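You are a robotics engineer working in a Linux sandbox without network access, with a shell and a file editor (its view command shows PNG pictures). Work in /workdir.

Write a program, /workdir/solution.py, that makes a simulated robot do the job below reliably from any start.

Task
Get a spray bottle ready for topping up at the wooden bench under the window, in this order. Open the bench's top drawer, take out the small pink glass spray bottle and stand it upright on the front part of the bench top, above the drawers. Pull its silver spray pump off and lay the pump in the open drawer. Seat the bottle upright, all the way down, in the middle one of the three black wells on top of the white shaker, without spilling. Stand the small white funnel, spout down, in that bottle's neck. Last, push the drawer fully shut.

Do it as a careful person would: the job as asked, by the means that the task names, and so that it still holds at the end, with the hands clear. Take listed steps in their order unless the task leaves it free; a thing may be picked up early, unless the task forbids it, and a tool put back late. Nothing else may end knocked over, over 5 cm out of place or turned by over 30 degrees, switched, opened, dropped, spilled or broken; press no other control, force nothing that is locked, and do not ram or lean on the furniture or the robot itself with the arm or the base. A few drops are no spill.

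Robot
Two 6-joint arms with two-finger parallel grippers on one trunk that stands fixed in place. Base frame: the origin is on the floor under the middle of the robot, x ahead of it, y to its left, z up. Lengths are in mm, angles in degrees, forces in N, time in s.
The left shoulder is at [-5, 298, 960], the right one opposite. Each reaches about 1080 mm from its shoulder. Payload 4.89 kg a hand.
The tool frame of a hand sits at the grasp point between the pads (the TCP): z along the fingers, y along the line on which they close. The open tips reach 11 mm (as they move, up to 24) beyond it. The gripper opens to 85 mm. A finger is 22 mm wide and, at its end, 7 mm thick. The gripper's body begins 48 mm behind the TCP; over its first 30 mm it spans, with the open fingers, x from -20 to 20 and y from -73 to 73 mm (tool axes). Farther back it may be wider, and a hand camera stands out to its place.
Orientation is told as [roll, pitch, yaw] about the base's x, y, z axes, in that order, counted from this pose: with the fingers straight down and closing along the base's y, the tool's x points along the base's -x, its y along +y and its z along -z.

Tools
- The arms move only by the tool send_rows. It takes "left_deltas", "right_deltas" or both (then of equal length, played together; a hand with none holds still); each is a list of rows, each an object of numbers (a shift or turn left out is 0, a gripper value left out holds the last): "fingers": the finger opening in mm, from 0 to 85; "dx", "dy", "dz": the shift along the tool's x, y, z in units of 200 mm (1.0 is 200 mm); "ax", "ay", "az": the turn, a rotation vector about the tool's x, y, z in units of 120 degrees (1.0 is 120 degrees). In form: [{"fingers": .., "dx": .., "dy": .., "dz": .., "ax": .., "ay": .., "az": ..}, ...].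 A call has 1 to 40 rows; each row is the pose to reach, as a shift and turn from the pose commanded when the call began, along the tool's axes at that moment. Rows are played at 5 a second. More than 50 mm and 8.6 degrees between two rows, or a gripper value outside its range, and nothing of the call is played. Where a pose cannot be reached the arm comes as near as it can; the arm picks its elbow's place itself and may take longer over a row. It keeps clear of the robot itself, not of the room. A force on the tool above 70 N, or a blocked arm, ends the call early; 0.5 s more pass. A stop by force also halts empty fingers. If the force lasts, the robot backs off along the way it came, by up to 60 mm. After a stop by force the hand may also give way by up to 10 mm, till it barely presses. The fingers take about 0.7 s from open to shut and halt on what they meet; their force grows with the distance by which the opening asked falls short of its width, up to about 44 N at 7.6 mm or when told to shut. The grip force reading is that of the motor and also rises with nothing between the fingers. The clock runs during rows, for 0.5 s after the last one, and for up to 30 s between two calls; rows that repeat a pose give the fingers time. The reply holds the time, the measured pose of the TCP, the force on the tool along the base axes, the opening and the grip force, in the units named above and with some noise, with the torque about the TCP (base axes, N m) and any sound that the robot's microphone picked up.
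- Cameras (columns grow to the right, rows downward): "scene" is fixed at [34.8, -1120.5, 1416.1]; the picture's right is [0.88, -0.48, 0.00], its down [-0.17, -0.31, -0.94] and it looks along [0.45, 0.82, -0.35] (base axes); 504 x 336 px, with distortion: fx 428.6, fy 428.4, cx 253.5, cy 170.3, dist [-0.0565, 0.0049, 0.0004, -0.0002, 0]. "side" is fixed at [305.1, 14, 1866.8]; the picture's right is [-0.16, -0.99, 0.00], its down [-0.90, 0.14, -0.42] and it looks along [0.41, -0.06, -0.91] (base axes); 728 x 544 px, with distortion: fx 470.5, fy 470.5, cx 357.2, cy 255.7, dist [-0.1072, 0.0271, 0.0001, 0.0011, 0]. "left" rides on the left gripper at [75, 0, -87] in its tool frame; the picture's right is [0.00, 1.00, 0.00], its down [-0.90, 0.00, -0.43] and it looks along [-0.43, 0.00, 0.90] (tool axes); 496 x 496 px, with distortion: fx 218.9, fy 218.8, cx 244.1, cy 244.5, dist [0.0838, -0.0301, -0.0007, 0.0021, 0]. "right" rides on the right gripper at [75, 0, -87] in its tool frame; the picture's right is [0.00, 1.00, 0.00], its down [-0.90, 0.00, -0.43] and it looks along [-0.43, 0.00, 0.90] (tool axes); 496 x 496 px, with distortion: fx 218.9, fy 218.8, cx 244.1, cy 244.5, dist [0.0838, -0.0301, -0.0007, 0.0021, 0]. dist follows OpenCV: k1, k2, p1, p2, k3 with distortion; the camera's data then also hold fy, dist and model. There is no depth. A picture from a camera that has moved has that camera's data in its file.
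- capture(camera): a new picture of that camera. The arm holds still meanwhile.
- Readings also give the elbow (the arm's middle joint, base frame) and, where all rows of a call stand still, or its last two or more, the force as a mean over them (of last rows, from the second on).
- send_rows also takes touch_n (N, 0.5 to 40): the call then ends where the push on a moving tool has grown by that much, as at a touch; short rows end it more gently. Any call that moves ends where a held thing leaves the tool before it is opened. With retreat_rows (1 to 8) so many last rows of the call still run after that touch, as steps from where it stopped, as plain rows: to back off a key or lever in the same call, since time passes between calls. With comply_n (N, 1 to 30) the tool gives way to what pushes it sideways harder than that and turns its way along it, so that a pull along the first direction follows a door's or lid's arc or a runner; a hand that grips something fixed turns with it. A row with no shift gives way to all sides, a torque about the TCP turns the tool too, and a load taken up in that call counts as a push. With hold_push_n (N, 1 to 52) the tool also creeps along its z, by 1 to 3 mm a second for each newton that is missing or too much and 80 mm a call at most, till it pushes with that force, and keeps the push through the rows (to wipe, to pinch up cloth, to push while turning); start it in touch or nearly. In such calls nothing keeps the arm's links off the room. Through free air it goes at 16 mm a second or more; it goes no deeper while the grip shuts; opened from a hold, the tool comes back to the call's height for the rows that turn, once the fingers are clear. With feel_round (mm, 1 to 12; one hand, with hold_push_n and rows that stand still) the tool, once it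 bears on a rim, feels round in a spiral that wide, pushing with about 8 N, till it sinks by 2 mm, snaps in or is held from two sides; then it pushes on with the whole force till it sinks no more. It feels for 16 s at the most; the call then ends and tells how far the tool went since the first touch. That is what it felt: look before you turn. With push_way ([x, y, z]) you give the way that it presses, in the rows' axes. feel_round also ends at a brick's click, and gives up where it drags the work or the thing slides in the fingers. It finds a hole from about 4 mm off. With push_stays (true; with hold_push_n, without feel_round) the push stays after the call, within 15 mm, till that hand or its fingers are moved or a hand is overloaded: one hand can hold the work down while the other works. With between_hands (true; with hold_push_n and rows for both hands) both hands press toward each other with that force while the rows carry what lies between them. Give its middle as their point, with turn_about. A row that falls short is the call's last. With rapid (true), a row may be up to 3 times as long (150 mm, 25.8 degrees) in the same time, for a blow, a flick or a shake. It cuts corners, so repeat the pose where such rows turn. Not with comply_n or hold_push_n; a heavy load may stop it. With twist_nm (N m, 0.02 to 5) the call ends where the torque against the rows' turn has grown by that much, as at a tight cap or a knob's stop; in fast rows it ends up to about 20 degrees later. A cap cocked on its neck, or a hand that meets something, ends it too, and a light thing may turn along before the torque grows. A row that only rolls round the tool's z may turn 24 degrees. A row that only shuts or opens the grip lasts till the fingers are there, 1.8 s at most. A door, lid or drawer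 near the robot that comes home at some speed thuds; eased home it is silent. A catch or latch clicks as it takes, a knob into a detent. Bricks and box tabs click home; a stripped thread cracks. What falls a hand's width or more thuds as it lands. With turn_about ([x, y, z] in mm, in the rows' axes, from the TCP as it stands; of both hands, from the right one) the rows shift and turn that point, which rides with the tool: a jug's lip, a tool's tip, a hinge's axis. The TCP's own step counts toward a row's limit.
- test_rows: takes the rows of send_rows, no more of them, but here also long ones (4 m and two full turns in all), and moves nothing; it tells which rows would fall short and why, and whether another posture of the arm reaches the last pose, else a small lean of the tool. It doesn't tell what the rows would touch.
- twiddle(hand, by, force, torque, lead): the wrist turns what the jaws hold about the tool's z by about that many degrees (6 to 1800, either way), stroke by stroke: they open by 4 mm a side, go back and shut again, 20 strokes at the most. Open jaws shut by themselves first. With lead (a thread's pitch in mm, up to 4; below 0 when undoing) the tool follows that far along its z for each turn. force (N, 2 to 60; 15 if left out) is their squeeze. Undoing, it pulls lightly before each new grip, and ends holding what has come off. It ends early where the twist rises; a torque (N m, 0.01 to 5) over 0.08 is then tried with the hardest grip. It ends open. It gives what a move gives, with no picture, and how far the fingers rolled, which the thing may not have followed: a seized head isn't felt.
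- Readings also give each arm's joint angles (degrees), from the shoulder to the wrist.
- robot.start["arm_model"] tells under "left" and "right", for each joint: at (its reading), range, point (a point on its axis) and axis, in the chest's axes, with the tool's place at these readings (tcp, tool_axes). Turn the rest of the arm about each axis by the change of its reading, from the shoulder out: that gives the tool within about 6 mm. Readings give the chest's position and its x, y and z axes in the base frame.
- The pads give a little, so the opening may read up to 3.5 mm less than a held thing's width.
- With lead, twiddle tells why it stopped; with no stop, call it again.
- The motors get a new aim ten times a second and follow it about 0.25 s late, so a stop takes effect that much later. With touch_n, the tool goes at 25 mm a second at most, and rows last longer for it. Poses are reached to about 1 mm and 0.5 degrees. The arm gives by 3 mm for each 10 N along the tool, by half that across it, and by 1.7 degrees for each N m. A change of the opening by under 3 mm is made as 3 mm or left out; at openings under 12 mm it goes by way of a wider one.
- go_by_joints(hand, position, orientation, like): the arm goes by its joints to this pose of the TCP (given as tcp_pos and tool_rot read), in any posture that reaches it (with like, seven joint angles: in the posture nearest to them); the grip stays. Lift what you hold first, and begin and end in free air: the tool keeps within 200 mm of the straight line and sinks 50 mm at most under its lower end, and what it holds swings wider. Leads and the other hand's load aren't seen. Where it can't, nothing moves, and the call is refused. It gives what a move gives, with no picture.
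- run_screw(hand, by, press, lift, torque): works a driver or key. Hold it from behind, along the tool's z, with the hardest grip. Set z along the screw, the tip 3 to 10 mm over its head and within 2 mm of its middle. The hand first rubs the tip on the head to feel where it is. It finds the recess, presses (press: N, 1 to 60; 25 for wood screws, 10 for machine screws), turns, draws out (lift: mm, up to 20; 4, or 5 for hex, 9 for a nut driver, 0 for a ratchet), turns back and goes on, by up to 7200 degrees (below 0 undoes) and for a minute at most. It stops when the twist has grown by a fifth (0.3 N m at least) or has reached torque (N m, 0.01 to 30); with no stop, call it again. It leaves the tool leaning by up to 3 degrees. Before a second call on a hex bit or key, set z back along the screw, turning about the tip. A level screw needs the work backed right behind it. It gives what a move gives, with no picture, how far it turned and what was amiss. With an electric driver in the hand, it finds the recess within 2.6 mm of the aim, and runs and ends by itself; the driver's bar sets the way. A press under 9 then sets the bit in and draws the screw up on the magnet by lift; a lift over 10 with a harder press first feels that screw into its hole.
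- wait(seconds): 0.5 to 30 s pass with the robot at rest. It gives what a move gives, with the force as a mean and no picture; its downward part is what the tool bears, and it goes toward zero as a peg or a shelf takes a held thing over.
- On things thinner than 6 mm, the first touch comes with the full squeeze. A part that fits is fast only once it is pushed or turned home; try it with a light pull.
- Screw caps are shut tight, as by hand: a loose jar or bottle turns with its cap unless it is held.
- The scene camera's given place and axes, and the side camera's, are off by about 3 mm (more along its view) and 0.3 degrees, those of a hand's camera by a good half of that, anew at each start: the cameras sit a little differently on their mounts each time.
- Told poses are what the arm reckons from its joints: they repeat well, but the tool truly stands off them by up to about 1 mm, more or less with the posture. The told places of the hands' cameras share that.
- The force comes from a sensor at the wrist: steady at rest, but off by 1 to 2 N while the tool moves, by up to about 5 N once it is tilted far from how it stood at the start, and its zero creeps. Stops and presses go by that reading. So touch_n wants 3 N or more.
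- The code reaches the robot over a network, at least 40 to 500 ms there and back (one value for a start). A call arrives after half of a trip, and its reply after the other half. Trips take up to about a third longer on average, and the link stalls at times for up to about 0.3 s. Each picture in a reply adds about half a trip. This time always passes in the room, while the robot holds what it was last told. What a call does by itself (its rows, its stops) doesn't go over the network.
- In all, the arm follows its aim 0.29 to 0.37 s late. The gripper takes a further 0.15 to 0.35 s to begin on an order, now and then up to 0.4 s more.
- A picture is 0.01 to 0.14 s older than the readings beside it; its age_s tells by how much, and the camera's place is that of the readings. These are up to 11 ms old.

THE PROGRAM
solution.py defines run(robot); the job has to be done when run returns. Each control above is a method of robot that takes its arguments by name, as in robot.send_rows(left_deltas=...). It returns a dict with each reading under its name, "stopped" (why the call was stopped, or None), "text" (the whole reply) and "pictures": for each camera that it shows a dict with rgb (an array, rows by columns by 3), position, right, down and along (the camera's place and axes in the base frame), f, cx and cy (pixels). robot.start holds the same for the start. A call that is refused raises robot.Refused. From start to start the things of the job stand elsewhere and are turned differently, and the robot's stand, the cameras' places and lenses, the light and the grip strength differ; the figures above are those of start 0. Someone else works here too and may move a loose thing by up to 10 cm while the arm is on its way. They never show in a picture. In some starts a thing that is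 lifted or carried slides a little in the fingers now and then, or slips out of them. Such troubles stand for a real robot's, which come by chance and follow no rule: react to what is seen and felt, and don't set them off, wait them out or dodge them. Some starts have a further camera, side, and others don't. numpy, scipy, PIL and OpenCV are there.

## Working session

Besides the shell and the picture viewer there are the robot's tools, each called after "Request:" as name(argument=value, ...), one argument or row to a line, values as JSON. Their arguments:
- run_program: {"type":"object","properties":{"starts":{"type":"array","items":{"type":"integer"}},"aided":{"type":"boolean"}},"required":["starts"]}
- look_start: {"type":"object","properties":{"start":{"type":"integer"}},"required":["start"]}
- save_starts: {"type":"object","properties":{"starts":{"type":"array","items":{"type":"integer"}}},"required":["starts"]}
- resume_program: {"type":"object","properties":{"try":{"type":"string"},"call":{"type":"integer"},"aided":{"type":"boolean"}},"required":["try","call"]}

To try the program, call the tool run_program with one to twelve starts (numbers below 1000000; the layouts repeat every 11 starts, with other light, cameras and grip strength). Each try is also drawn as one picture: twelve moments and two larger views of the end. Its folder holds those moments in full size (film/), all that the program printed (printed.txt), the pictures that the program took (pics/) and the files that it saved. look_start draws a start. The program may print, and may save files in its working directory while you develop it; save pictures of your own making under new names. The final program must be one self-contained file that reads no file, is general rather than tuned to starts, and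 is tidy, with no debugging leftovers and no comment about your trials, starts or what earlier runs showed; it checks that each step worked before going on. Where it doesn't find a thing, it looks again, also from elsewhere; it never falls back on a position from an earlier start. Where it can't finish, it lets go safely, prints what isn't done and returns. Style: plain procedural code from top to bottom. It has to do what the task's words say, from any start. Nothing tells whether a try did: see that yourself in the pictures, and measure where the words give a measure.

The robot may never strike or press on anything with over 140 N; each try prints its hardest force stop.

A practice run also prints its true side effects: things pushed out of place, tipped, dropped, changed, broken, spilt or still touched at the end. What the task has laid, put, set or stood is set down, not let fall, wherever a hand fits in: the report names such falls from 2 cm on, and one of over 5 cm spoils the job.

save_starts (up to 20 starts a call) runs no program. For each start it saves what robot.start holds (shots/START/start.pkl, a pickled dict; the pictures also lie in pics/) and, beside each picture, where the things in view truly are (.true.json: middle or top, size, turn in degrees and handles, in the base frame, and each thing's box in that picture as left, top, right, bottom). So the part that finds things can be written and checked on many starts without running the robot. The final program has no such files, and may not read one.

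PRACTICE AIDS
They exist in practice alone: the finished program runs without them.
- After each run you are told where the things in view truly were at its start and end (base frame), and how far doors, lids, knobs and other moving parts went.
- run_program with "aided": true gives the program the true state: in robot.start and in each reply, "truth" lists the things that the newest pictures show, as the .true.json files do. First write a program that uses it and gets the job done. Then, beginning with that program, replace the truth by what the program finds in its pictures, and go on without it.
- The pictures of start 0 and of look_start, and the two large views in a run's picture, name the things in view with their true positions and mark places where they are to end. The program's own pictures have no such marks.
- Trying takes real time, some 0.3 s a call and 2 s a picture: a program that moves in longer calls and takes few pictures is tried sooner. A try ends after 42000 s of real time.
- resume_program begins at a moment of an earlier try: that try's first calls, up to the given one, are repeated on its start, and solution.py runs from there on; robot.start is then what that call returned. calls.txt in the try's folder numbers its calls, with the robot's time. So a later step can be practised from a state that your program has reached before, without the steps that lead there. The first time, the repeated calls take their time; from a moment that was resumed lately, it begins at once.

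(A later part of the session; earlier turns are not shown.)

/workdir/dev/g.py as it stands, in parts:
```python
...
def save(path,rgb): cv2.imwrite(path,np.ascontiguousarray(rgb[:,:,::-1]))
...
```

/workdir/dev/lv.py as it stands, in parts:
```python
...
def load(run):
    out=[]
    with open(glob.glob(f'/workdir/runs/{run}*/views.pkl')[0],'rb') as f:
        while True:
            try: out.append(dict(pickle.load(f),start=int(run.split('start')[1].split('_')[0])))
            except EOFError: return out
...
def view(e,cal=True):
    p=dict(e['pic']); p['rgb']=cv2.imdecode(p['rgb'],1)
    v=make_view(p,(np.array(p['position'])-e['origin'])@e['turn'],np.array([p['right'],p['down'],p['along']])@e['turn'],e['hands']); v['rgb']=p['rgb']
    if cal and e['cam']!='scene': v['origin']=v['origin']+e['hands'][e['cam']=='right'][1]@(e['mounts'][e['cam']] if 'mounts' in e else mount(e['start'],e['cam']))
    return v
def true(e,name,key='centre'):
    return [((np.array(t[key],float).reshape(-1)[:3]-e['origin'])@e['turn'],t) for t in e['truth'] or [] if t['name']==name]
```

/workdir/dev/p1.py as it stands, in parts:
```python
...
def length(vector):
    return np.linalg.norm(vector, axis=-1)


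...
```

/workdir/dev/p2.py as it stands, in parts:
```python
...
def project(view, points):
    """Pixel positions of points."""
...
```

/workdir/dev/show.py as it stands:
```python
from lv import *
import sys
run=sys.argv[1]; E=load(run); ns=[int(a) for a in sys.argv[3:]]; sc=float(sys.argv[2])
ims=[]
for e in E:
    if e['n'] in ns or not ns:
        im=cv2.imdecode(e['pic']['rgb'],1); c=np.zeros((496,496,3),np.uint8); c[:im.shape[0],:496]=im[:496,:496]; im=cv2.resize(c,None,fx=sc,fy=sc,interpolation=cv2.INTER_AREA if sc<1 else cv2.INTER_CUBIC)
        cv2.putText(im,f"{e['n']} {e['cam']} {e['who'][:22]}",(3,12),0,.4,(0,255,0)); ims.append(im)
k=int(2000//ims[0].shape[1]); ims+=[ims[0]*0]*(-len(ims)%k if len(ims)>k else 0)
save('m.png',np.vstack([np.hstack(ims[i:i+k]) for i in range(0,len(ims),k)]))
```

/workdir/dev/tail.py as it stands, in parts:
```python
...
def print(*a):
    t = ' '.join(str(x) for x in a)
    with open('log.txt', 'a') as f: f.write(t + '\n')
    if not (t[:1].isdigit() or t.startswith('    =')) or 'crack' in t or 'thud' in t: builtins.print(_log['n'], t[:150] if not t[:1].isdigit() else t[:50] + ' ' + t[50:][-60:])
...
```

View /workdir/dev/m.png

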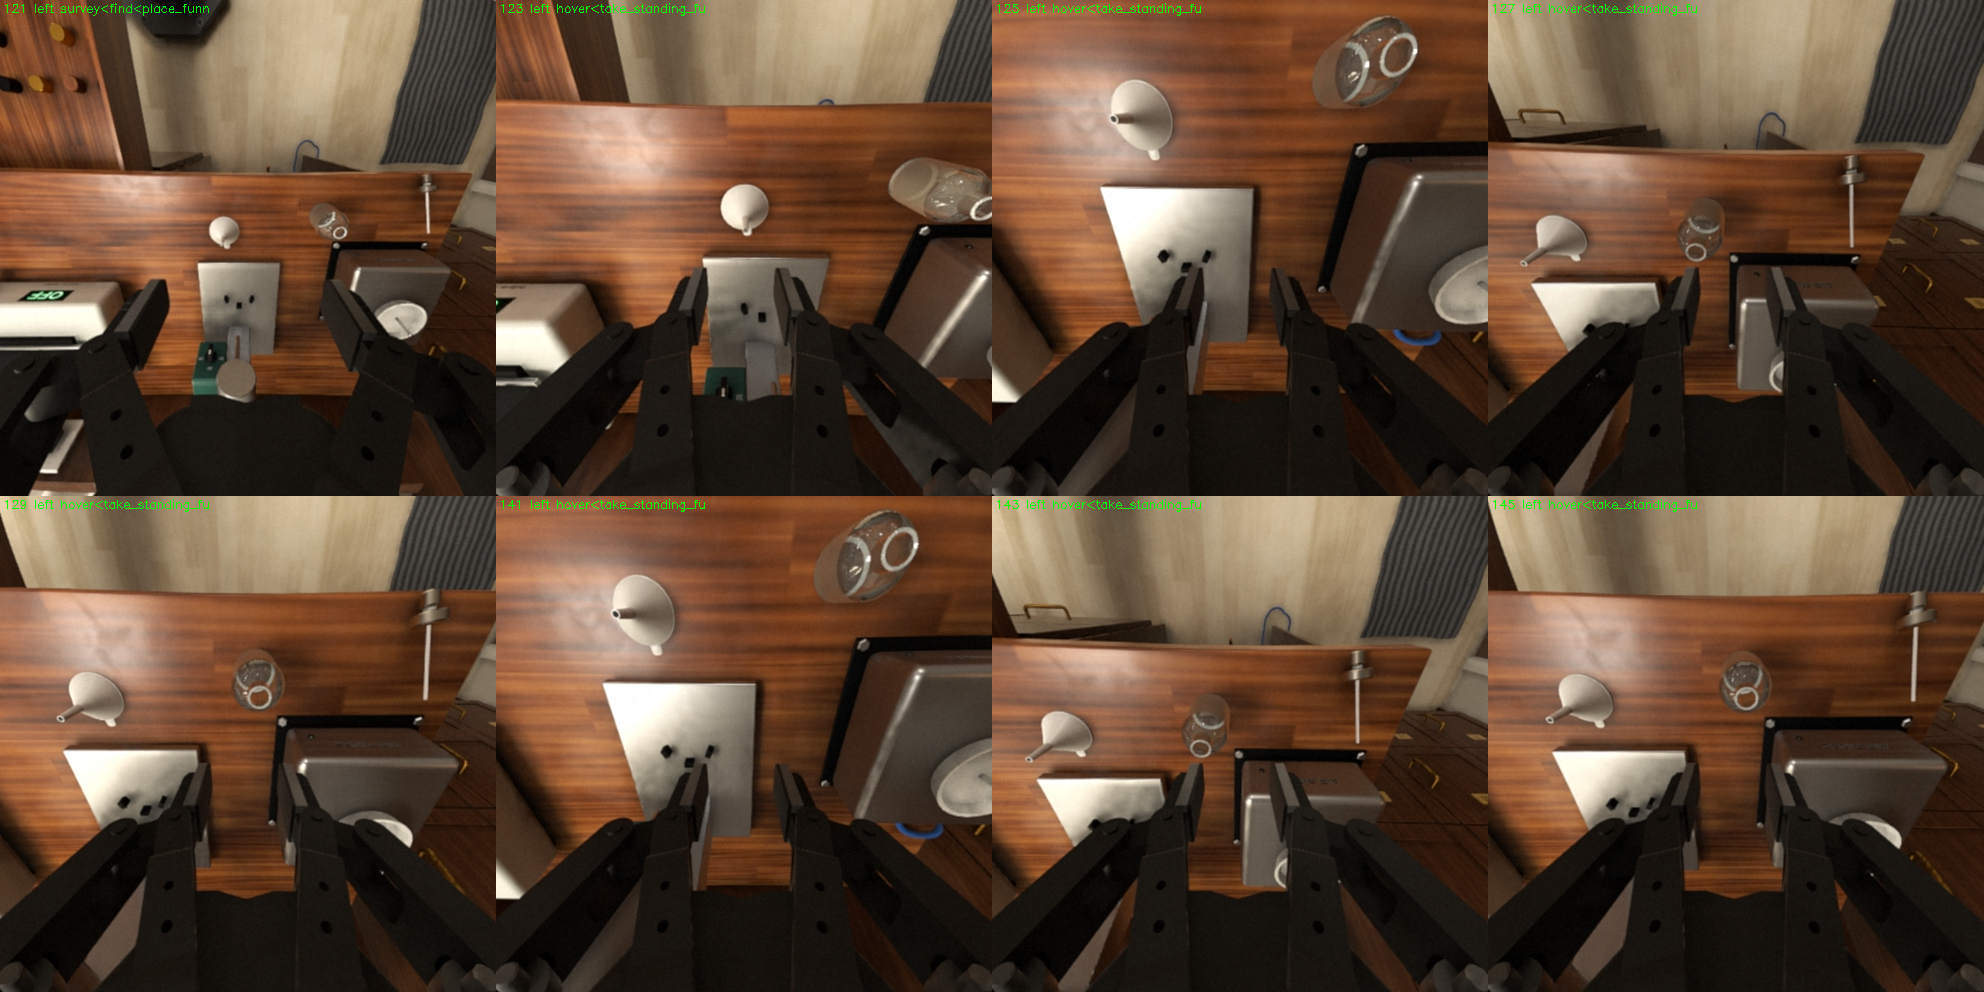

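```bash
cd /workdir/dev; cat > seg.sh <<'E'
#!/bin/bash
# seg.sh RUN from to [width]
awk -v a=$2 -v b=$3 '$1+0>0{p=($1>=a&&$1<=b)} p' /workdir/runs/$1*/log.txt | sed -E 's/<[a-z_<]+//; s/ \([0-9.]+s\)//; s/ t[0-9]+\.[0-9]//; s/ +/ /g; s/flacon \[[^|]*\| //; s/well \[[^|]*\| //; s/stopped in row [0-9]+ \([a-z]+ hand\): the force on the tool changed.*/TOUCH/' | cut -c1-${4:-170}
E
chmod +x seg.sh; ./seg.sh 023_start17 116 196; python show.py 023_start17 1 123 124 126 139 140 142 155 156
```

```text
116 survey l [ 29.7 269.8 1148.8] F[-0.4 0.8 0.1] w85.2/0.1
117 survey PIC left funnel [ 45.1 331.6 926. ] y-44.0 t0
118 survey l [ 60.2 350.3 1147.9] F[ 0. -0.2 -0.2] w85.2/0.1
119 survey PIC left funnel [ 45.1 331.6 926. ] y-44.0 t0
120 survey l [ 30. 429.8 1147.9] F[-0.9 0.5 0.2] w85.2/0.1
121 survey PIC left funnel [ 45.1 331.6 926. ] y-44.0 t0
 = best_fit standing [ 41.6 333.4 900. ] score 0.46
122 hover l [ 41.7 333.4 1035.7] F[-0.8 0.4 0.6] w40.4/0.1
123 hover PIC left funnel [ 45.1 331.6 926. ] y-44.0 t0
 = best_fit standing [ 43.4 333.8 900. ] score 0.53
124 take_standing_funnel PIC left funnel [ 45.1 331.6 926. ] y-44.0 t0
 = tab_heading take_standing_funnel 312.0
125 take_standing_funnel l [ 25. 333.2 997.1] F[-0.7 0.9 0.5] w40.4/0.0
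126 take_standing_funnel PIC left funnel [ 90.7 270.4 926. ] y-45.0 t0
 = best_fit standing [ 14.4 304.8 900. ] score 0.09
While trying to stand the funnel in the bottle: the funnel is no longer where it was seen.
127 recover l [ 6.2 333.4 1058.8] F[-1.1 1. 0.2] w40.4/0.1
128 rise l [ 6.7 333.1 1079.9] F[-1.3 1. 0.1] w40.4/0.1
129 park l [-228.4 483.8 1200.4] F[-0.3 0.2 0.2] w85.2/0.1
130 survey l [ 29.8 269.9 1147.4] F[-0.5 0.5 0.4] w85.2/0.0
131 survey PIC left funnel [ 90.7 270.4 926. ] y-45.0 t0
132 survey l [ 60.9 350.8 1148.3] F[-1.3 -0.1 0.2] w85.2/0.0
133 survey PIC left funnel [ 90.7 270.4 926. ] y-45.0 t0
134 survey l [ 29.6 429.5 1148.1] F[-0.2 0.1 0.5] w85.2/0.0
135 survey PIC left funnel [ 90.7 270.4 926. ] y-45.0 t0
 = best_fit standing [ 87.8 270. 900. ] score 0.47
136 hover l [ 88.6 270.3 1035.4] F[-0.8 0.6 0. ] w40.4/0.0
137 hover PIC left funnel [ 90.7 270.4 926. ] y-45.0 t0
 = best_fit standing [ 88.6 270.4 900. ] score 0.48
138 take_standing_funnel PIC left funnel [ 90.7 270.4 926. ] y-45.0 t0
 = tab_heading take_standing_funnel 316.0
139 take_standing_funnel l [ 70.5 270.3 997. ] F[-1.3 1.4 0.2] w40.4/0.0
140 take_standing_funnel PIC left funnel [ 90.7 270.4 926. ] y-45.0 t0
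 = best_fit standing [ 88.9 273.6 900. ] score 0.79
 = best_fit standing [ 89. 273.2 900. ] score 0.64
141 take_standing_funnel l [ 84.5 272.6 954.2] F[-1. 1.1 0.8] w40.4/0.1
142 take l [ 84.5 272.6 954.2] F[-1. 1.1 0.9] w13.7/0.0
143 take l [ 84.5 272.6 954.2] F[-1.2 1.1 0.9] w7.6/22.5
144 rise l [ 84. 273.2 1025.5] F[-1.4 0.9 0.6] w7.6/22.4
145 hand_over l [ 75.7 259.3 1029.7] F[-0.1 0.8 0.4] w7.6/22.9
146 hand_over l [ 84.8 233.6 1035.7] F[-1.3 0.1 0.4] w7.6/23.0
147 hand_over l [ 85.7 212.9 1006.4] F[-1.4 -0.2 0.4] w7.6/23.0
148 hand_over r [ 55.4 29.9 1145.3] F[-0.4 0.2 0.2] w22.1/0.1 other F[-1.3 -0.3 0.2] w7.6/22.3
149 hand_over r [ 84.7 84.8 1055. ] F[ 0. -0.1 0.1] w22.1/0.1 other F[-1.5 -0.2 0.5] w7.6/22.6
150 hand_over PIC left funnel [ 89.3 185.4 998. ] y7.0 t83
151 hand_over PIC right funnel [ 89.3 185.4 997. ] y7.0 t83
 = held hand_over [ 85.1 157.6 998.6] axis [-0.007, 0.994, 0.106] score 0.71
152 hand_over r [ 85.4 121.3 1040.3] F[ 0. 0.1 -0.4] w22.1/0.1 other F[-1.5 -0.2 0.4] w7.6/21.9
153 hand_over r [ 85.4 141.4 1027.6] F[ 0.3 0.2 -0.2] w22.1/0.1 other F[-1.8 -0.4 0.4] w7.6/22.5
154 take r [ 85.4 141.3 1027.7] F[ 0.2 0.3 -0.2] w13.9/0.0 other F[-1.8 -0.2 0.6] w7.6/22.4
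155 take r [ 85.4 141.4 1027.8] F[0.1 0.5 0.8] w5.2/24.7 other F[-1.7 -0.6 -0.2] w7.6/22.3
156 release l [ 85.8 212.9 1006.2] F[-1.8 -0.4 0.5] w40.0/0.0 other F[ 0.2 0. -0.2] w5.2/24.5
157 back_off l [ 85.5 276.6 1035.3] F[-1.5 0.2 0.3] w40.0/0.1 other F[0.2 0. 0. ] w5.2/24.2
158 rise l [ 85.7 276.5 1080.2] F[-1.7 -0.2 -0.5] w40.0/0.2 other F[ 0.2 0. -0.1] w5.2/24.3
159 park l [-227.3 483.1 1201.7] F[ 0.5 -0.2 0.7] w85.2/0.1 other F[ 0.1 -0.1 0. ] w5.2/24.6
160 rise r [ 85.6 142.1 1087.4] F[ 0. -0.1 -0.6] w5.2/24.4
161 insert_funnel r [ 112.4 76.9 1148.7] F[-0.4 -0.2 0.5] w5.2/24.8
162 watch_well l [ 203.3 228.1 1195.9] F[-3.1 1.7 0.6] w20.4/0.1 other F[-0.3 -0.2 0.5] w5.2/24.3
163 watch_well l [ 262.8 189. 1167.2] F[-3. 1.7 1.1] w20.4/0.0 other F[-0.2 -0.2 0.7] w5.2/24.3
164 insert_funnel r [ 263. 76.3 1142.2] F[-0.3 -0.3 0.4] w5.2/24.6 other F[-3. 1.1 0.5] w20.4/0.1
165 insert_funnel PIC left funnel [ 294.8 95.3 1105. ] y70.0 t175
 = best_fit camera_error [-0.8 0.6] score 0.30
 = refine camera_error [-0.8 0.8] score 0.49
166 insert_funnel PIC right funnel [ 294.8 95.3 1105. ] y70.0 t175
 = best_fit camera_error [ 0.3 -0.1] score 0.47
 = refine camera_error [ 0.1 -0.4] score 0.63
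167 see_spout PIC left funnel [ 294.8 95.3 1105. ] y70.0 t175
168 see_spout PIC right funnel [ 294.8 95.3 1105. ] y70.0 t175
 = held see_spout [ 294.3 89.1 1130.6] axis [0.059, 0.049, -0.997] score 0.51
169 insert_funnel r [ 259.8 77.8 1130.4] F[ 0.1 -0.2 0.8] w5.2/23.9 other F[-3. 1.8 1.1] w20.4/0.0
170 see_spout PIC left funnel [ 289.8 94.3 1091. ] y70.0 t179
171 see_spout PIC right funnel [ 289.8 94.3 1091. ] y70.0 t179
 = held see_spout [ 290.6 90.8 1116.7] axis [0.002, -0.013, -1.0] score 0.46
172 insert_funnel r [ 260.8 76.9 1128.3] F[-0.3 -0.1 0.5] w5.2/24.5 other F[-3.2 1.4 0.9] w20.4/0.1
173 insert_funnel r [ 260.3 77.1 1117.3] F[-0.4 0. 3.1] w4.8/24.2 other F[-3.4 1.5 1. ] w20.4/0.1
174 see_spout PIC left funnel [ 295.8 96.3 1085. ] y72.0 t163
175 see_spout PIC right funnel [ 295.8 97.3 1085. ] y72.0 t162
 = held see_spout [ 289.2 88.6 1109. ] axis [0.269, 0.153, -0.951] score 0.36
While trying to stand the funnel in the bottle: the spout did not go into the neck.
176 recover l [ 225.4 222.8 1204.6] F[-2.3 1.4 0.3] w20.4/0.1 other F[-0.6 0.5 1.7] w4.8/23.8
177 park l [ 79.5 223.5 1203. ] F[-2.8 1.5 0.2] w20.4/0.1 other F[-0.6 0.5 1.4] w4.8/24.6
178 park l [-227.1 483.5 1199.6] F[-0.5 0. 1.3] w85.2/0.0 other F[-0.7 0.4 1.6] w4.8/24.5
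179 rise r [ 260.3 77. 1175.9] F[-0.1 -0.5 0.5] w4.8/24.3
180 insert_funnel r [ 116.4 80.6 1152.7] F[0.1 0.4 0.5] w4.8/24.0
181 watch_well l [ 203. 229.3 1197.6] F[-3.6 1. 0.3] w19.6/0.0 other F[-0.1 0.1 0.3] w4.8/24.4
182 watch_well l [ 263.7 188.7 1166.8] F[-2.9 1.3 0.7] w19.6/0.1 other F[0. 0.2 0.3] w4.8/24.3
183 insert_funnel r [ 257.3 79.5 1146.2] F[-0.4 0.4 0.2] w4.8/24.5 other F[-3. 1.2 0.4] w19.6/0.0 >> ['right hand out of reach, approached as far as the arm can: row 9 (r
184 insert_funnel PIC left funnel [ 281.8 93.3 1102. ] y70.0 t178
 = best_fit camera_error [-0.2 1.1] score 0.31
 = refine camera_error [-0.6 1.1] score 0.48
185 insert_funnel PIC right funnel [ 281.8 93.3 1102. ] y70.0 t178
 = best_fit camera_error [0.2 0.8] score 0.45
 = refine camera_error [-0.1 0.9] score 0.54
186 see_spout PIC left funnel [ 281.8 93.3 1102. ] y70.0 t178
187 see_spout PIC right funnel [ 281.8 93.3 1102. ] y70.0 t178
 = held see_spout [ 282. 89.4 1128.8] axis [-0.012, 0.001, -1.0] score 0.46
188 insert_funnel r [ 265.9 80. 1132.7] F[-0.4 0.1 0.4] w4.8/24.3 other F[-2.7 1.4 0.7] w19.6/0.0
189 see_spout PIC left funnel [ 291.8 93.3 1089. ] y70.0 t178
190 see_spout PIC right funnel [ 290.8 93.3 1089. ] y70.0 t178
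 = held see_spout [ 290.8 90.3 1115.1] axis [-0.013, -0.005, -1.0] score 0.36
191 insert_funnel r [ 266.7 79.5 1132.7] F[-0.2 0.3 0.5] w4.8/24.7 other F[-2.3 1.7 0.5] w19.6/0.0
192 insert_funnel r [ 266.6 79.5 1127.8] F[-0.3 0.2 1. ] w4.8/24.5 other F[-3. 1.5 0.1] w19.6/0.1 >> ["TOUCH
193 see_spout PIC left funnel [ 291.8 93.3 1085. ] y70.0 t178
194 see_spout PIC right funnel [ 291.8 93.3 1085. ] y70.0 t178
 = held see_spout [ 291.6 89.6 1111.1] axis [0.003, -0.003, -1.0] score 0.34
While trying to stand the funnel in the bottle: the spout did not go into the neck.
195 recover l [ 225.9 222.7 1203.3] F[-3.1 1.1 0.4] w19.6/0.1 other F[-0.2 0.1 0.7] w4.8/24.4
196 park l [ 79.6 223.8 1203.5] F[-2.4 2.1 0.8] w19.6/0.1 other F[0. 0.2 0.7] w4.8/23.9
```

```bash
cd /workdir/dev; grep -E "^(113|165|175|194) " ../runs/023_start17/log.txt | cut -c1-200; grep -B1 -E "^116 " ../runs/023_start17/log.txt | cut -c1-150; cat > crop.py <<'E'
from lv import *
import sys
# crop.py RUN x,y,z halfsize n...
run=sys.argv[1]; E=load(run); P=np.array([float(a) for a in sys.argv[2].split(',')]); h=int(sys.argv[3]); ns=[int(a) for a in sys.argv[4:]]
ims=[]
for e in E:
    if e['n'] in ns:
        v=view(e); u=project(v,P[None])[0]; im=cv2.imdecode(e['pic']['rgb'],1)
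        s=480/(2*h); M=np.array([[s,0,240-s*u[0]],[0,s,240-s*u[1]]]); im=cv2.warpAffine(im,M,(480,480),flags=cv2.INTER_CUBIC)
        cv2.drawMarker(im,(240,240),(0,255,0),0,9,1)
        cv2.putText(im,f"{e['n']} {e['cam']} {e['who'][:22]}",(3,12),0,.45,(0,255,0)); ims.append(im)
k=4; ims+=[ims[0]*0]*(-len(ims)%k if len(ims)>k else 0)
save('m.png',np.vstack([np.hstack(ims[i:i+k]) for i in range(0,len(ims),k)]))
E
python crop.py 023_start17 290,90,1058 60 170 171 174 175 189 190 193 194
```

```text
113 well_views<bottle_seated<seat_bottle PIC right flacon [ 288.7   89.3 1021. ] y-170.0 t0 | well [289.7  90.3 984. ] | funnel [ 45.1 331.6 926. ] y-44.0 t0
165 insert_funnel<place_funnel PIC left flacon [ 288.7   89.3 1021. ] y-170.0 t0 | funnel [ 294.8   95.3 1105. ] y70.0 t175
175 see_spout<insert_funnel<place_funnel PIC right flacon [ 293.8   92.3 1024. ] y-170.0 t9 | funnel [ 295.8   97.3 1085. ] y72.0 t162
194 see_spout<insert_funnel<place_funnel PIC right flacon [ 289.7   90.3 1021. ] y-170.0 t0 | funnel [ 291.8   93.3 1085. ] y70.0 t178
    = best_fit standing<bottle_seated<seat_bottle [290.9  89.6 981.4] score 0.39 (0.4s)
116 survey<find<place_funnel l t350.9 [  29.7  269.8 1148.8] F[-0.4  0.8  0.1] w85.2/0.1
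```

View /workdir/dev/m.png

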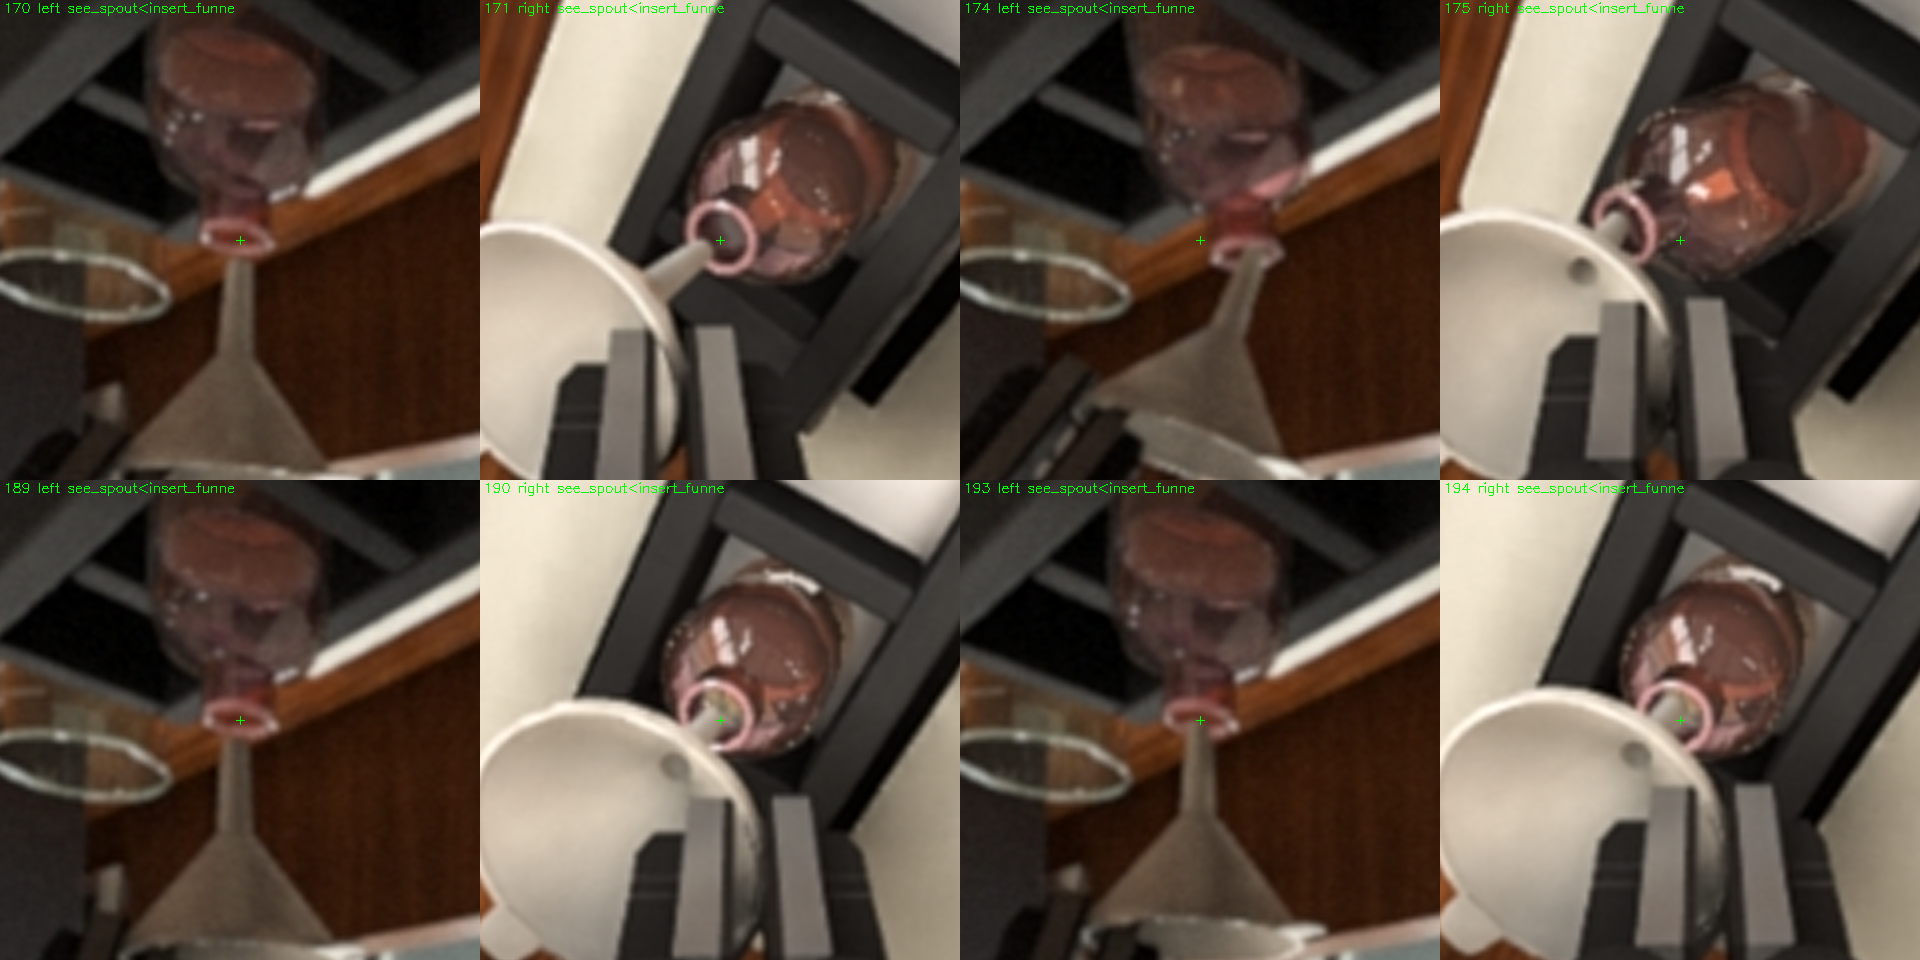

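```bash
cd /workdir/dev; cat > ins.py <<'E'
import re,glob,sys,numpy as np
for f in sorted(glob.glob('/workdir/runs/0[12][0-9]*/log.txt')):
    L=open(f).read().split('\n'); out=[]
    for i,l in enumerate(L):
        if 'see_spout' in l and 'PIC right' in l and i+1<len(L):
            m=re.search(r'flacon \[([^]]*)\] y\S+ t(\d+).*funnel \[([^]]*)\] y(\S+) t(\d+)',l)
            if not m: continue
            b=np.array(m[1].split(),float); c=np.array(m[3].split(),float); y=np.radians(float(m[4]))
            h=re.search(r'\[([^]]*)\] axis \[([^]]*)\] score (\S+)',L[i+1])
            if not h: continue
            ax=np.array(h[2].split(','),float)
            tip=c[:2]-4*np.array([np.cos(y),np.sin(y)])+26*ax[:2]
            F=re.search(r'F\[([^]]*)\]',L[i-2]); 
            out.append(f"{l.split()[0]}:({tip[0]-b[0]:+.1f},{tip[1]-b[1]:+.1f}) z{c[2]-26-1058:+.0f} t{180-int(m[5])}/{m[2]} F{F[1].split()[2] if F else ''}{'T' if 'stopped' in L[i-2] else ''}")
    if out: print(f.split('/')[3],' | '.join(out[1:9]))
E
python ins.py
```

```text
021_start11 155:(+0.2,-1.1) z+5 t2/0 F0.6 | 159:(+0.6,+0.4) z-8 t2/0 F1. | 162:(+2.2,-1.0) z-22 t5/1 F3.4
021_start12 154:(+0.4,+0.2) z+6 t1/0 F0. | 158:(+0.8,-0.1) z-8 t2/0 F0. | 161:(+0.8,-0.1) z-22 t2/0 F2.4
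021_start13 215:(+0.3,+0.0) z+6 t1/0 F0.8 | 219:(+1.8,-1.2) z-8 t2/0 F0.8 | 222:(+2.3,+0.3) z-22 t4/1 F1.9
021_start14 155:(+0.6,-0.6) z+7 t2/0 F1.5 | 159:(+1.2,+0.8) z-9 t2/0 F1.6 | 162:(+1.4,-0.1) z-22 t4/0 F2.9
023_start17 171:(-0.2,+0.9) z+7 t1/0 F0.8 | 175:(+7.8,+5.2) z+1 t18/9 F3.1 | 187:(-9.6,-0.7) z+18 t2/0 F | 190:(-0.6,-0.9) z+5 t2/0 F0.4 | 194:(+0.8,-0.8) z+1 t2/0 F1.T | 206:(-2.0,-2.5) z+16 t2/0 F | 209:(-0.9,+5.8) z+7 t1/0 F0.5 | 212:(+7.6,-12.1) z+5 t14/0 F0.8
023_start18 156:(-0.0,-1.4) z+6 t2/0 F-0.1 | 160:(+1.6,-0.7) z-8 t2/0 F0. | 163:(+0.5,-0.3) z-21 t2/1 F0.5
023_start19 156:(+1.8,-0.0) z+6 t1/0 F1.2 | 160:(+1.2,-0.2) z-8 t1/0 F1.6 | 163:(+2.4,+0.5) z-21 t2/0 F1.6
023_start24 157:(+0.3,+1.0) z+6 t1/0 F-0.3 | 161:(+1.7,-0.3) z-7 t1/0 F-0.6 | 164:(+3.0,-0.9) z-21 t1/0 F-0.4
```

```bash
cd /workdir/dev; ./seg.sh 023_start17 200 275 150 | grep -vE "camera_error|PIC left|park|watch_well"; python - <<'E'
from lv import *
for r in ('023_start17','023_start19','023_start24','021_start12','020_start6'):
    E=load(r)
    for nm in ('funnel','spray flacon'):
        for e in E[::-1]:
            t=[t for c,t in true(e,nm) if length(c[:2]-(290,90))<30]
            if t: print(r,e['n'],t[0]); break
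E
```

```text
202 insert_funnel r [ 264. 79.1 1143.6] F[-0.4 0.5 0.3] w4.8/23.7 other F[-3.1 2. 0.3] w19.6/0.2
204 insert_funnel PIC right funnel [ 289.8 92.3 1100. ] y70.0 t178
206 see_spout PIC right funnel [ 289.8 92.3 1100. ] y70.0 t178
 = held see_spout [ 288.7 89.1 1126. ] axis [-0.028, -0.03, -0.999] score 0.35
207 insert_funnel r [ 267.4 79.9 1133.8] F[-0.3 0.1 0.5] w4.8/24.3 other F[-3.1 2.3 0.4] w19.6/0.1
209 see_spout PIC right funnel [ 293.8 95.3 1091. ] y70.0 t179
 = held see_spout [ 292.3 91.6 1118.9] axis [-0.138, 0.175, -0.975] score 0.36
210 insert_funnel r [ 263.8 80.5 1129.9] F[-0.1 -0.1 0.8] w4.8/24.4 other F[-2.5 2. 0.5] w19.6/0.1 GAP 24
212 see_spout PIC right funnel [ 295.7 87.3 1089. ] y70.0 t166
 = held see_spout [ 291.2 90.2 1115. ] axis [0.113, -0.207, -0.972] score 0.33
213 insert_funnel r [ 265.1 76.5 1132.4] F[-0.3 0.2 0.6] w4.8/23.9 other F[-2.8 2. 0.6] w19.6/0.1
215 see_spout PIC right funnel [ 291.8 92.3 1091. ] y70.0 t178
 = held see_spout [ 290.9 88.2 1118. ] axis [-0.117, 0.203, -0.972] score 0.35
While trying to stand the funnel in the bottle: the spout does not come over the neck.
216 recover l [ 225.4 223.1 1203.8] F[-2.9 1.7 0.9] w19.6/0.1 other F[-0.4 0.1 0.5] w4.8/24.3
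219 rise r [ 264.1 76.1 1182.5] F[-0.2 0. 0.1] w4.8/24.5 >> ['right hand out of reach, approached as far as the arm can: row 11 (row 11: joint 3 at it
220 insert_funnel r [ 113.9 80. 1148.4] F[0.1 0.4 0.6] w4.8/23.8
223 insert_funnel r [ 263.5 80.1 1140.9] F[-0.3 -0.2 0.6] w4.8/24.0 other F[-3. 1.6 1.1] w19.6/0.0
225 insert_funnel PIC right funnel [ 295.7 88.3 1101. ] y71.0 t166
227 see_spout PIC right funnel [ 295.7 88.3 1101. ] y71.0 t166
 = held see_spout [ 291. 90.7 1126.5] axis [0.147, -0.214, -0.966] score 0.37
228 insert_funnel r [ 265.7 76. 1133.4] F[-0.2 0.4 0.5] w4.8/24.2 other F[-3. 1.7 0.9] w19.6/0.1
230 see_spout PIC right funnel [ 290.8 93.3 1091. ] y72.0 t178
 = held see_spout [ 291.2 88.3 1116.6] axis [-0.026, 0.059, -0.998] score 0.33
231 insert_funnel r [ 265.4 78.2 1132.7] F[-0.3 0.2 0.5] w4.8/24.2 other F[-2.9 1.5 0.9] w19.6/0.0
233 see_spout PIC right funnel [ 291.8 93.3 1090. ] y72.0 t178
 = held see_spout [ 290.4 89.8 1118.7] axis [-0.109, 0.193, -0.975] score 0.36
234 insert_funnel r [ 263.5 81.3 1130. ] F[-0.1 0. 1.1] w4.8/24.2 other F[-2.5 1.2 0.9] w19.6/0.0 GAP 23
236 see_spout PIC right funnel [ 294.7 88.3 1088. ] y71.0 t165
 = held see_spout [ 290.9 91.2 1113.7] axis [0.129, -0.258, -0.958] score 0.33
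While trying to stand the funnel in the bottle: the spout does not come over the neck.
237 recover l [ 225.2 222.8 1204. ] F[-2.9 1.5 1. ] w19.6/0.2 other F[0. 0.2 1.1] w4.8/24.4
240 rise r [ 263.9 80.8 1189.8] F[-0.4 0.2 0. ] w4.8/24.1
241 insert_funnel r [ 114.7 77.1 1152. ] F[-0.1 0.3 0.7] w4.8/24.0
244 insert_funnel r [ 265.4 76.2 1144.6] F[-0.3 0.1 0.6] w4.8/24.1 other F[-2.9 1.5 0. ] w20.4/0.1
246 insert_funnel PIC right funnel [ 291.8 93.3 1102. ] y70.0 t178
248 see_spout PIC right funnel [ 291.8 93.3 1103. ] y70.0 t178
 = held see_spout [ 291. 86.6 1128.6] axis [0.004, 0.051, -0.999] score 0.43
249 insert_funnel r [ 265.4 79.8 1132.8] F[-0.1 -0.2 0.6] w4.8/23.8 other F[-3.2 1.6 0.5] w20.4/0.1
251 see_spout PIC right funnel [ 291.8 94.3 1090. ] y70.0 t179
 = held see_spout [ 290.1 90.8 1116.7] axis [-0.146, 0.198, -0.969] score 0.34
252 insert_funnel r [ 263.8 81.5 1130.4] F[ 0.3 -0.1 0.9] w4.8/24.3 other F[-2.9 1.5 0.5] w20.4/0.0 GAP 22
254 see_spout PIC right funnel [ 295.7 88.3 1090. ] y69.0 t165
 = held see_spout [ 291.5 90.9 1115.1] axis [0.125, -0.255, -0.959] score 0.32
255 insert_funnel r [ 265.4 76.7 1132.3] F[-0.2 0.4 0.4] w4.8/24.6 other F[-2.7 1.6 0.4] w20.4/0.0
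257 see_spout PIC right funnel [ 292.8 94.3 1091. ] y69.0 t177
 = held see_spout [ 291.3 87.4 1116.7] axis [0.013, 0.077, -0.997] score 0.36
258 insert_funnel r [ 264.6 74.9 1130.3] F[0.2 0.2 0.7] w4.8/24.2 other F[-2.7 1.5 0.4] w20.4/0.0
259 insert_funnel r [ 264.5 75.2 1118.6] F[-0.1 0.2 0.5] w4.8/24.0 other F[-2.7 1.3 0.6] w20.4/0.2
261 see_spout PIC right funnel [ 291.8 92.3 1077. ] y69.0 t177
 = held see_spout [ 290. 85.7 1103.5] axis [0.021, 0.074, -0.997] score 0.30
262 insert_funnel r [ 264. 74.3 1104.6] F[-0.6 0.7 0.9] w4.8/24.3 other F[-3.1 1.5 0.4] w20.4/0.0
264 see_spout PIC right funnel [ 290.8 91.3 1063. ] y69.0 t177
 = held see_spout [ 291.9 93.1 1079.5] axis [0.084, 0.282, -0.956] score 0.28
While trying to stand the funnel in the bottle: the spout did not go into the neck.
265 recover l [ 225. 222.6 1204.3] F[-2.5 1.3 0.5] w20.4/0.0 other F[-0.5 0.4 1. ] w4.8/24.2
268 rise r [ 264. 74.6 1149.6] F[0. 0.6 0.1] w4.8/24.6
269 put_aside r [ 60.3 190.3 1150.4] F[-0.1 0.1 0.5] w4.8/24.6
270 put_aside r [ 60. 189.9 1000.7] F[-0.3 0.4 1. ] w4.8/23.6
271 lower r [ 59.6 189.8 967.8] F[-0.2 0. 1.5] w4.8/24.4 >> ["TOUCH
272 lower r [ 59.5 189.8 967.8] F[-0.2 0.2 1.7] w4.8/24.6 >> ["TOUCH
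273 release r [ 59.5 189.8 967.8] F[-0.2 0.3 0.9] w16.1/0.1
274 rise r [ 59.4 189.9 1079.8] F[-0.3 0.3 0.2] w16.1/0.1
Not done: stand the funnel in the bottle; shut the drawer.
023_start17 264 {'name': 'funnel', 'centre': [921.0, -109.0, 1063.0], 'size': [57.0, 48.0, 52.0], 'yaw': 69.0, 'tilt': 177, 'foot_top_z': [1035.0, 1091.0]}
023_start17 264 {'name': 'spray flacon', 'centre': [920.0, -111.0, 1021.0], 'size': [40.0, 40.0, 74.0], 'yaw': -170.0, 'tilt': 0, 'foot_top_z': [984.0, 1059.0]}
023_start19 186 {'name': 'funnel', 'centre': [922.0, -64.0, 1062.0], 'size': [57.0, 48.0, 52.0], 'yaw': -29.0, 'tilt': 178, 'foot_top_z': [1034.0, 1089.0]}
023_start19 186 {'name': 'spray flacon', 'centre': [918.0, -62.0, 1021.0], 'size': [40.0, 40.0, 74.0], 'yaw': -128.0, 'tilt': 0, 'foot_top_z': [984.0, 1058.0]}
023_start24 187 {'name': 'funnel', 'centre': [924.0, -111.0, 1062.0], 'size': [57.0, 48.0, 52.0], 'yaw': -25.0, 'tilt': 177, 'foot_top_z': [1034.0, 1089.0]}
023_start24 187 {'name': 'spray flacon', 'centre': [920.0, -109.0, 1021.0], 'size': [40.0, 40.0, 74.0], 'yaw': -169.0, 'tilt': 0, 'foot_top_z': [984.0, 1058.0]}
021_start12 197 {'name': 'funnel', 'centre': [974.0, -163.0, 1062.0], 'size': [57.0, 48.0, 52.0], 'yaw': -5.0, 'tilt': 177, 'foot_top_z': [1034.0, 1090.0]}
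021_start12 197 {'name': 'spray flacon', 'centre': [970.0, -163.0, 1021.0], 'size': [40.0, 40.0, 74.0], 'yaw': -170.0, 'tilt': 0, 'foot_top_z': [984.0, 1058.0]}Traceback (most recent call last):
  File "<stdin>", line 3, in <module>
  File "/workdir/dev/lv.py", line 4, in load
    with open(glob.glob(f'/workdir/runs/{run}*/views.pkl')[0],'rb') as f:
              ~~~~~~~~~~~~~~~~~~~~~~~~~~~~~~~~~~~~~~~~~~~~^^^
IndexError: list index out of range
```

```bash
cd /workdir/dev; ./seg.sh 023_start15 143 218 150 | grep -vE "survey l|park"; python show.py 023_start15 1 154 156 158 160 162 164 171 173
```

```text
143 take r [ 83.8 144. 1026.4] F[-1.5 -1.4 2. ] w5.6/27.4 other F[ 1.2 0.4 -6.1] w7.6/10.2
144 release l [ 85.2 212.8 1004.9] F[ 1.1 1.2 -5.1] w39.9/0.0 other F[-0.6 -1.6 1.3] w5.3/28.2
145 back_off l [ 85.3 277.2 1035.2] F[ 0.3 1. -4.6] w39.9/0.1 other F[-1. -1.6 1.1] w5.3/28.0
146 rise l [ 85.6 277. 1079.8] F[ 0.2 1.6 -4.6] w39.9/0.2 other F[-0.8 -1.2 1. ] w5.3/27.0
148 rise r [ 83.5 144.3 1071.2] F[-1.5 -1.3 0.9] w0.0/23.7 >> ['stopped in row 9 (right hand): the held thing left the tool; the commanded pose is now
While trying to stand the funnel in the bottle: the funnel is not in the right hand.
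149 release r [ 83.5 144.3 1071.3] F[-1.8 -1.5 0.8] w15.8/0.0
150 recover r [ 81.6 92.1 1105.4] F[-0.9 -1.2 0.3] w15.8/0.2
152 well_views r [ 242.4 63.3 1149.7] F[-2. 0.3 1.3] w70.0/0.1
153 well_views PIC right funnel [151.9 16. 911. ] y-32.0 t113
154 well_views r [ 237.8 110.9 1149.3] F[-1.7 -0.2 0.4] w70.0/0.0
155 well_views PIC right funnel [151.9 16. 911. ] y-32.0 t113
 = best_fit funnel_in_neck [-3.1 3. -2.5 5.9 5.8] score 0.22
159 survey PIC left funnel [151.9 16. 911. ] y-32.0 t113
161 survey PIC left funnel [151.9 16. 911. ] y-32.0 t113
163 survey PIC left funnel [151.9 16. 911. ] y-32.0 t113
 = best_fit standing [167.5 478.1 900. ] score 0.28
 = lying find [158.2 485.5 922.4] axis [-0.224, -0.9, -0.375] score 0.39
165 survey PIC left funnel [151.9 16. 911. ] y-32.0 t113
167 survey PIC left funnel [151.9 16. 911. ] y-32.0 t113
169 survey PIC left funnel [151.9 16. 911. ] y-32.0 t113
 = best_fit standing [164.9 -2.4 900. ] score 0.43
170 hover l [ 30.9 184.9 1142.8] F[-0.2 -0.3 0.8] w39.9/0.0 >> ['left hand out of reach, approached as far as the arm can: row 1 (row 1: joint 3 at it
171 hover PIC left funnel [151.9 16. 911. ] y-32.0 t113
 = best_fit standing [208.6 34.4 900. ] score 0.44
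172 hover l [ 34.1 182. 1139.2] F[-0.3 -0.9 0.2] w39.9/0.1 >> ['left hand out of reach, approached as far as the arm can: row 1 (row 1: joint 3 at its
173 hover PIC left funnel [151.9 16. 911. ] y-32.0 t113
 = best_fit standing [153.4 1.2 900. ] score 0.40
While trying to stand the funnel in the bottle: the spout is no longer where it was seen.
174 recover l [ 33.1 182.9 1143.8] F[-0.5 0. -0.2] w39.9/0.1 >> ['left hand out of reach, approached as far as the arm can: row 2 (row 2: joint 3 at i
176 well_views r [ 243.8 60.7 1147.1] F[-2.2 -0.4 1.7] w70.0/0.0
177 well_views PIC right funnel [151.9 16. 911. ] y-32.0 t113
178 well_views r [ 236.7 111.1 1149.4] F[-1.6 0. 1.3] w70.0/0.1
179 well_views PIC right funnel [151.9 16. 911. ] y-32.0 t113
 = best_fit funnel_in_neck [-4.8 4. -3.9 5.5 9.2] score 0.24
183 survey PIC left funnel [151.9 16. 911. ] y-32.0 t113
185 survey PIC left funnel [151.9 16. 911. ] y-32.0 t113
187 survey PIC left funnel [151.9 16. 911. ] y-32.0 t113
 = best_fit standing [166.8 477.5 900. ] score 0.27
 = lying find [157.7 486.8 922.4] axis [-0.193, -0.907, -0.375] score 0.39
189 survey PIC left funnel [151.9 16. 911. ] y-32.0 t113
191 survey PIC left funnel [151.9 16. 911. ] y-32.0 t113
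193 survey PIC left funnel [151.9 16. 911. ] y-32.0 t113
 = best_fit standing [165.9 -2.8 900. ] score 0.45
194 hover l [ 30.8 183.7 1142.9] F[0. 0.1 0.4] w39.9/0.1 >> ['left hand out of reach, approached as far as the arm can: row 1 (row 1: joint 3 at its e
195 hover PIC left funnel [151.9 16. 911. ] y-32.0 t113
 = best_fit standing [208.8 34.5 900. ] score 0.43
196 hover l [ 33.6 181.1 1139.8] F[-0.4 0.1 0.2] w39.9/0.1 >> ['left hand out of reach, approached as far as the arm can: row 1 (row 1: joint 3 at its
197 hover PIC left funnel [151.9 16. 911. ] y-32.0 t113
 = best_fit standing [153.9 0.8 900. ] score 0.40
While trying to stand the funnel in the bottle: the spout is no longer where it was seen.
198 recover l [ 33.3 181.9 1143.5] F[ 0. -0.4 -0.5] w39.9/0.1 >> ['left hand out of reach, approached as far as the arm can: row 2 (row 2: joint 3 at 
200 well_views r [ 244.3 61.1 1149.3] F[-1.6 -0.5 1.3] w70.0/0.0
201 well_views PIC right funnel [151.9 16. 911. ] y-32.0 t113
202 well_views r [ 236.9 110.7 1149.4] F[-1. 0.3 0.9] w70.0/0.1
203 well_views PIC right funnel [151.9 16. 911. ] y-32.0 t113
 = best_fit funnel_in_neck [-3.6 5.4 -2.4 6.5 7.5] score 0.24
207 survey PIC left funnel [151.9 16. 911. ] y-32.0 t113
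209 survey PIC left funnel [151.9 16. 911. ] y-32.0 t113
211 survey PIC left funnel [151.9 16. 911. ] y-32.0 t113
 = best_fit standing [166.2 478. 900. ] score 0.28
 = lying find [158.1 487.7 922.4] axis [-0.189, -0.908, -0.375] score 0.40
213 survey PIC left funnel [151.9 16. 911. ] y-32.0 t113
215 survey PIC left funnel [151.9 16. 911. ] y-32.0 t113
217 survey PIC left funnel [151.9 16. 911. ] y-32.0 t113
 = best_fit standing [162.2 -1.4 900. ] score 0.39
 = lying find [143. -8.8 922.4] axis [0.267, 0.888, -0.375] score 0.69
While trying to stand the funnel in the bottle: there is no room to take the spout.
218 recover l [ 26.2 184.7 1149.9] F[ 0. -0.7 0.5] w85.1/0.0 >> ['left hand out of reach, approached as far as the arm can: row 2 (row 2: joint 3 at i
```

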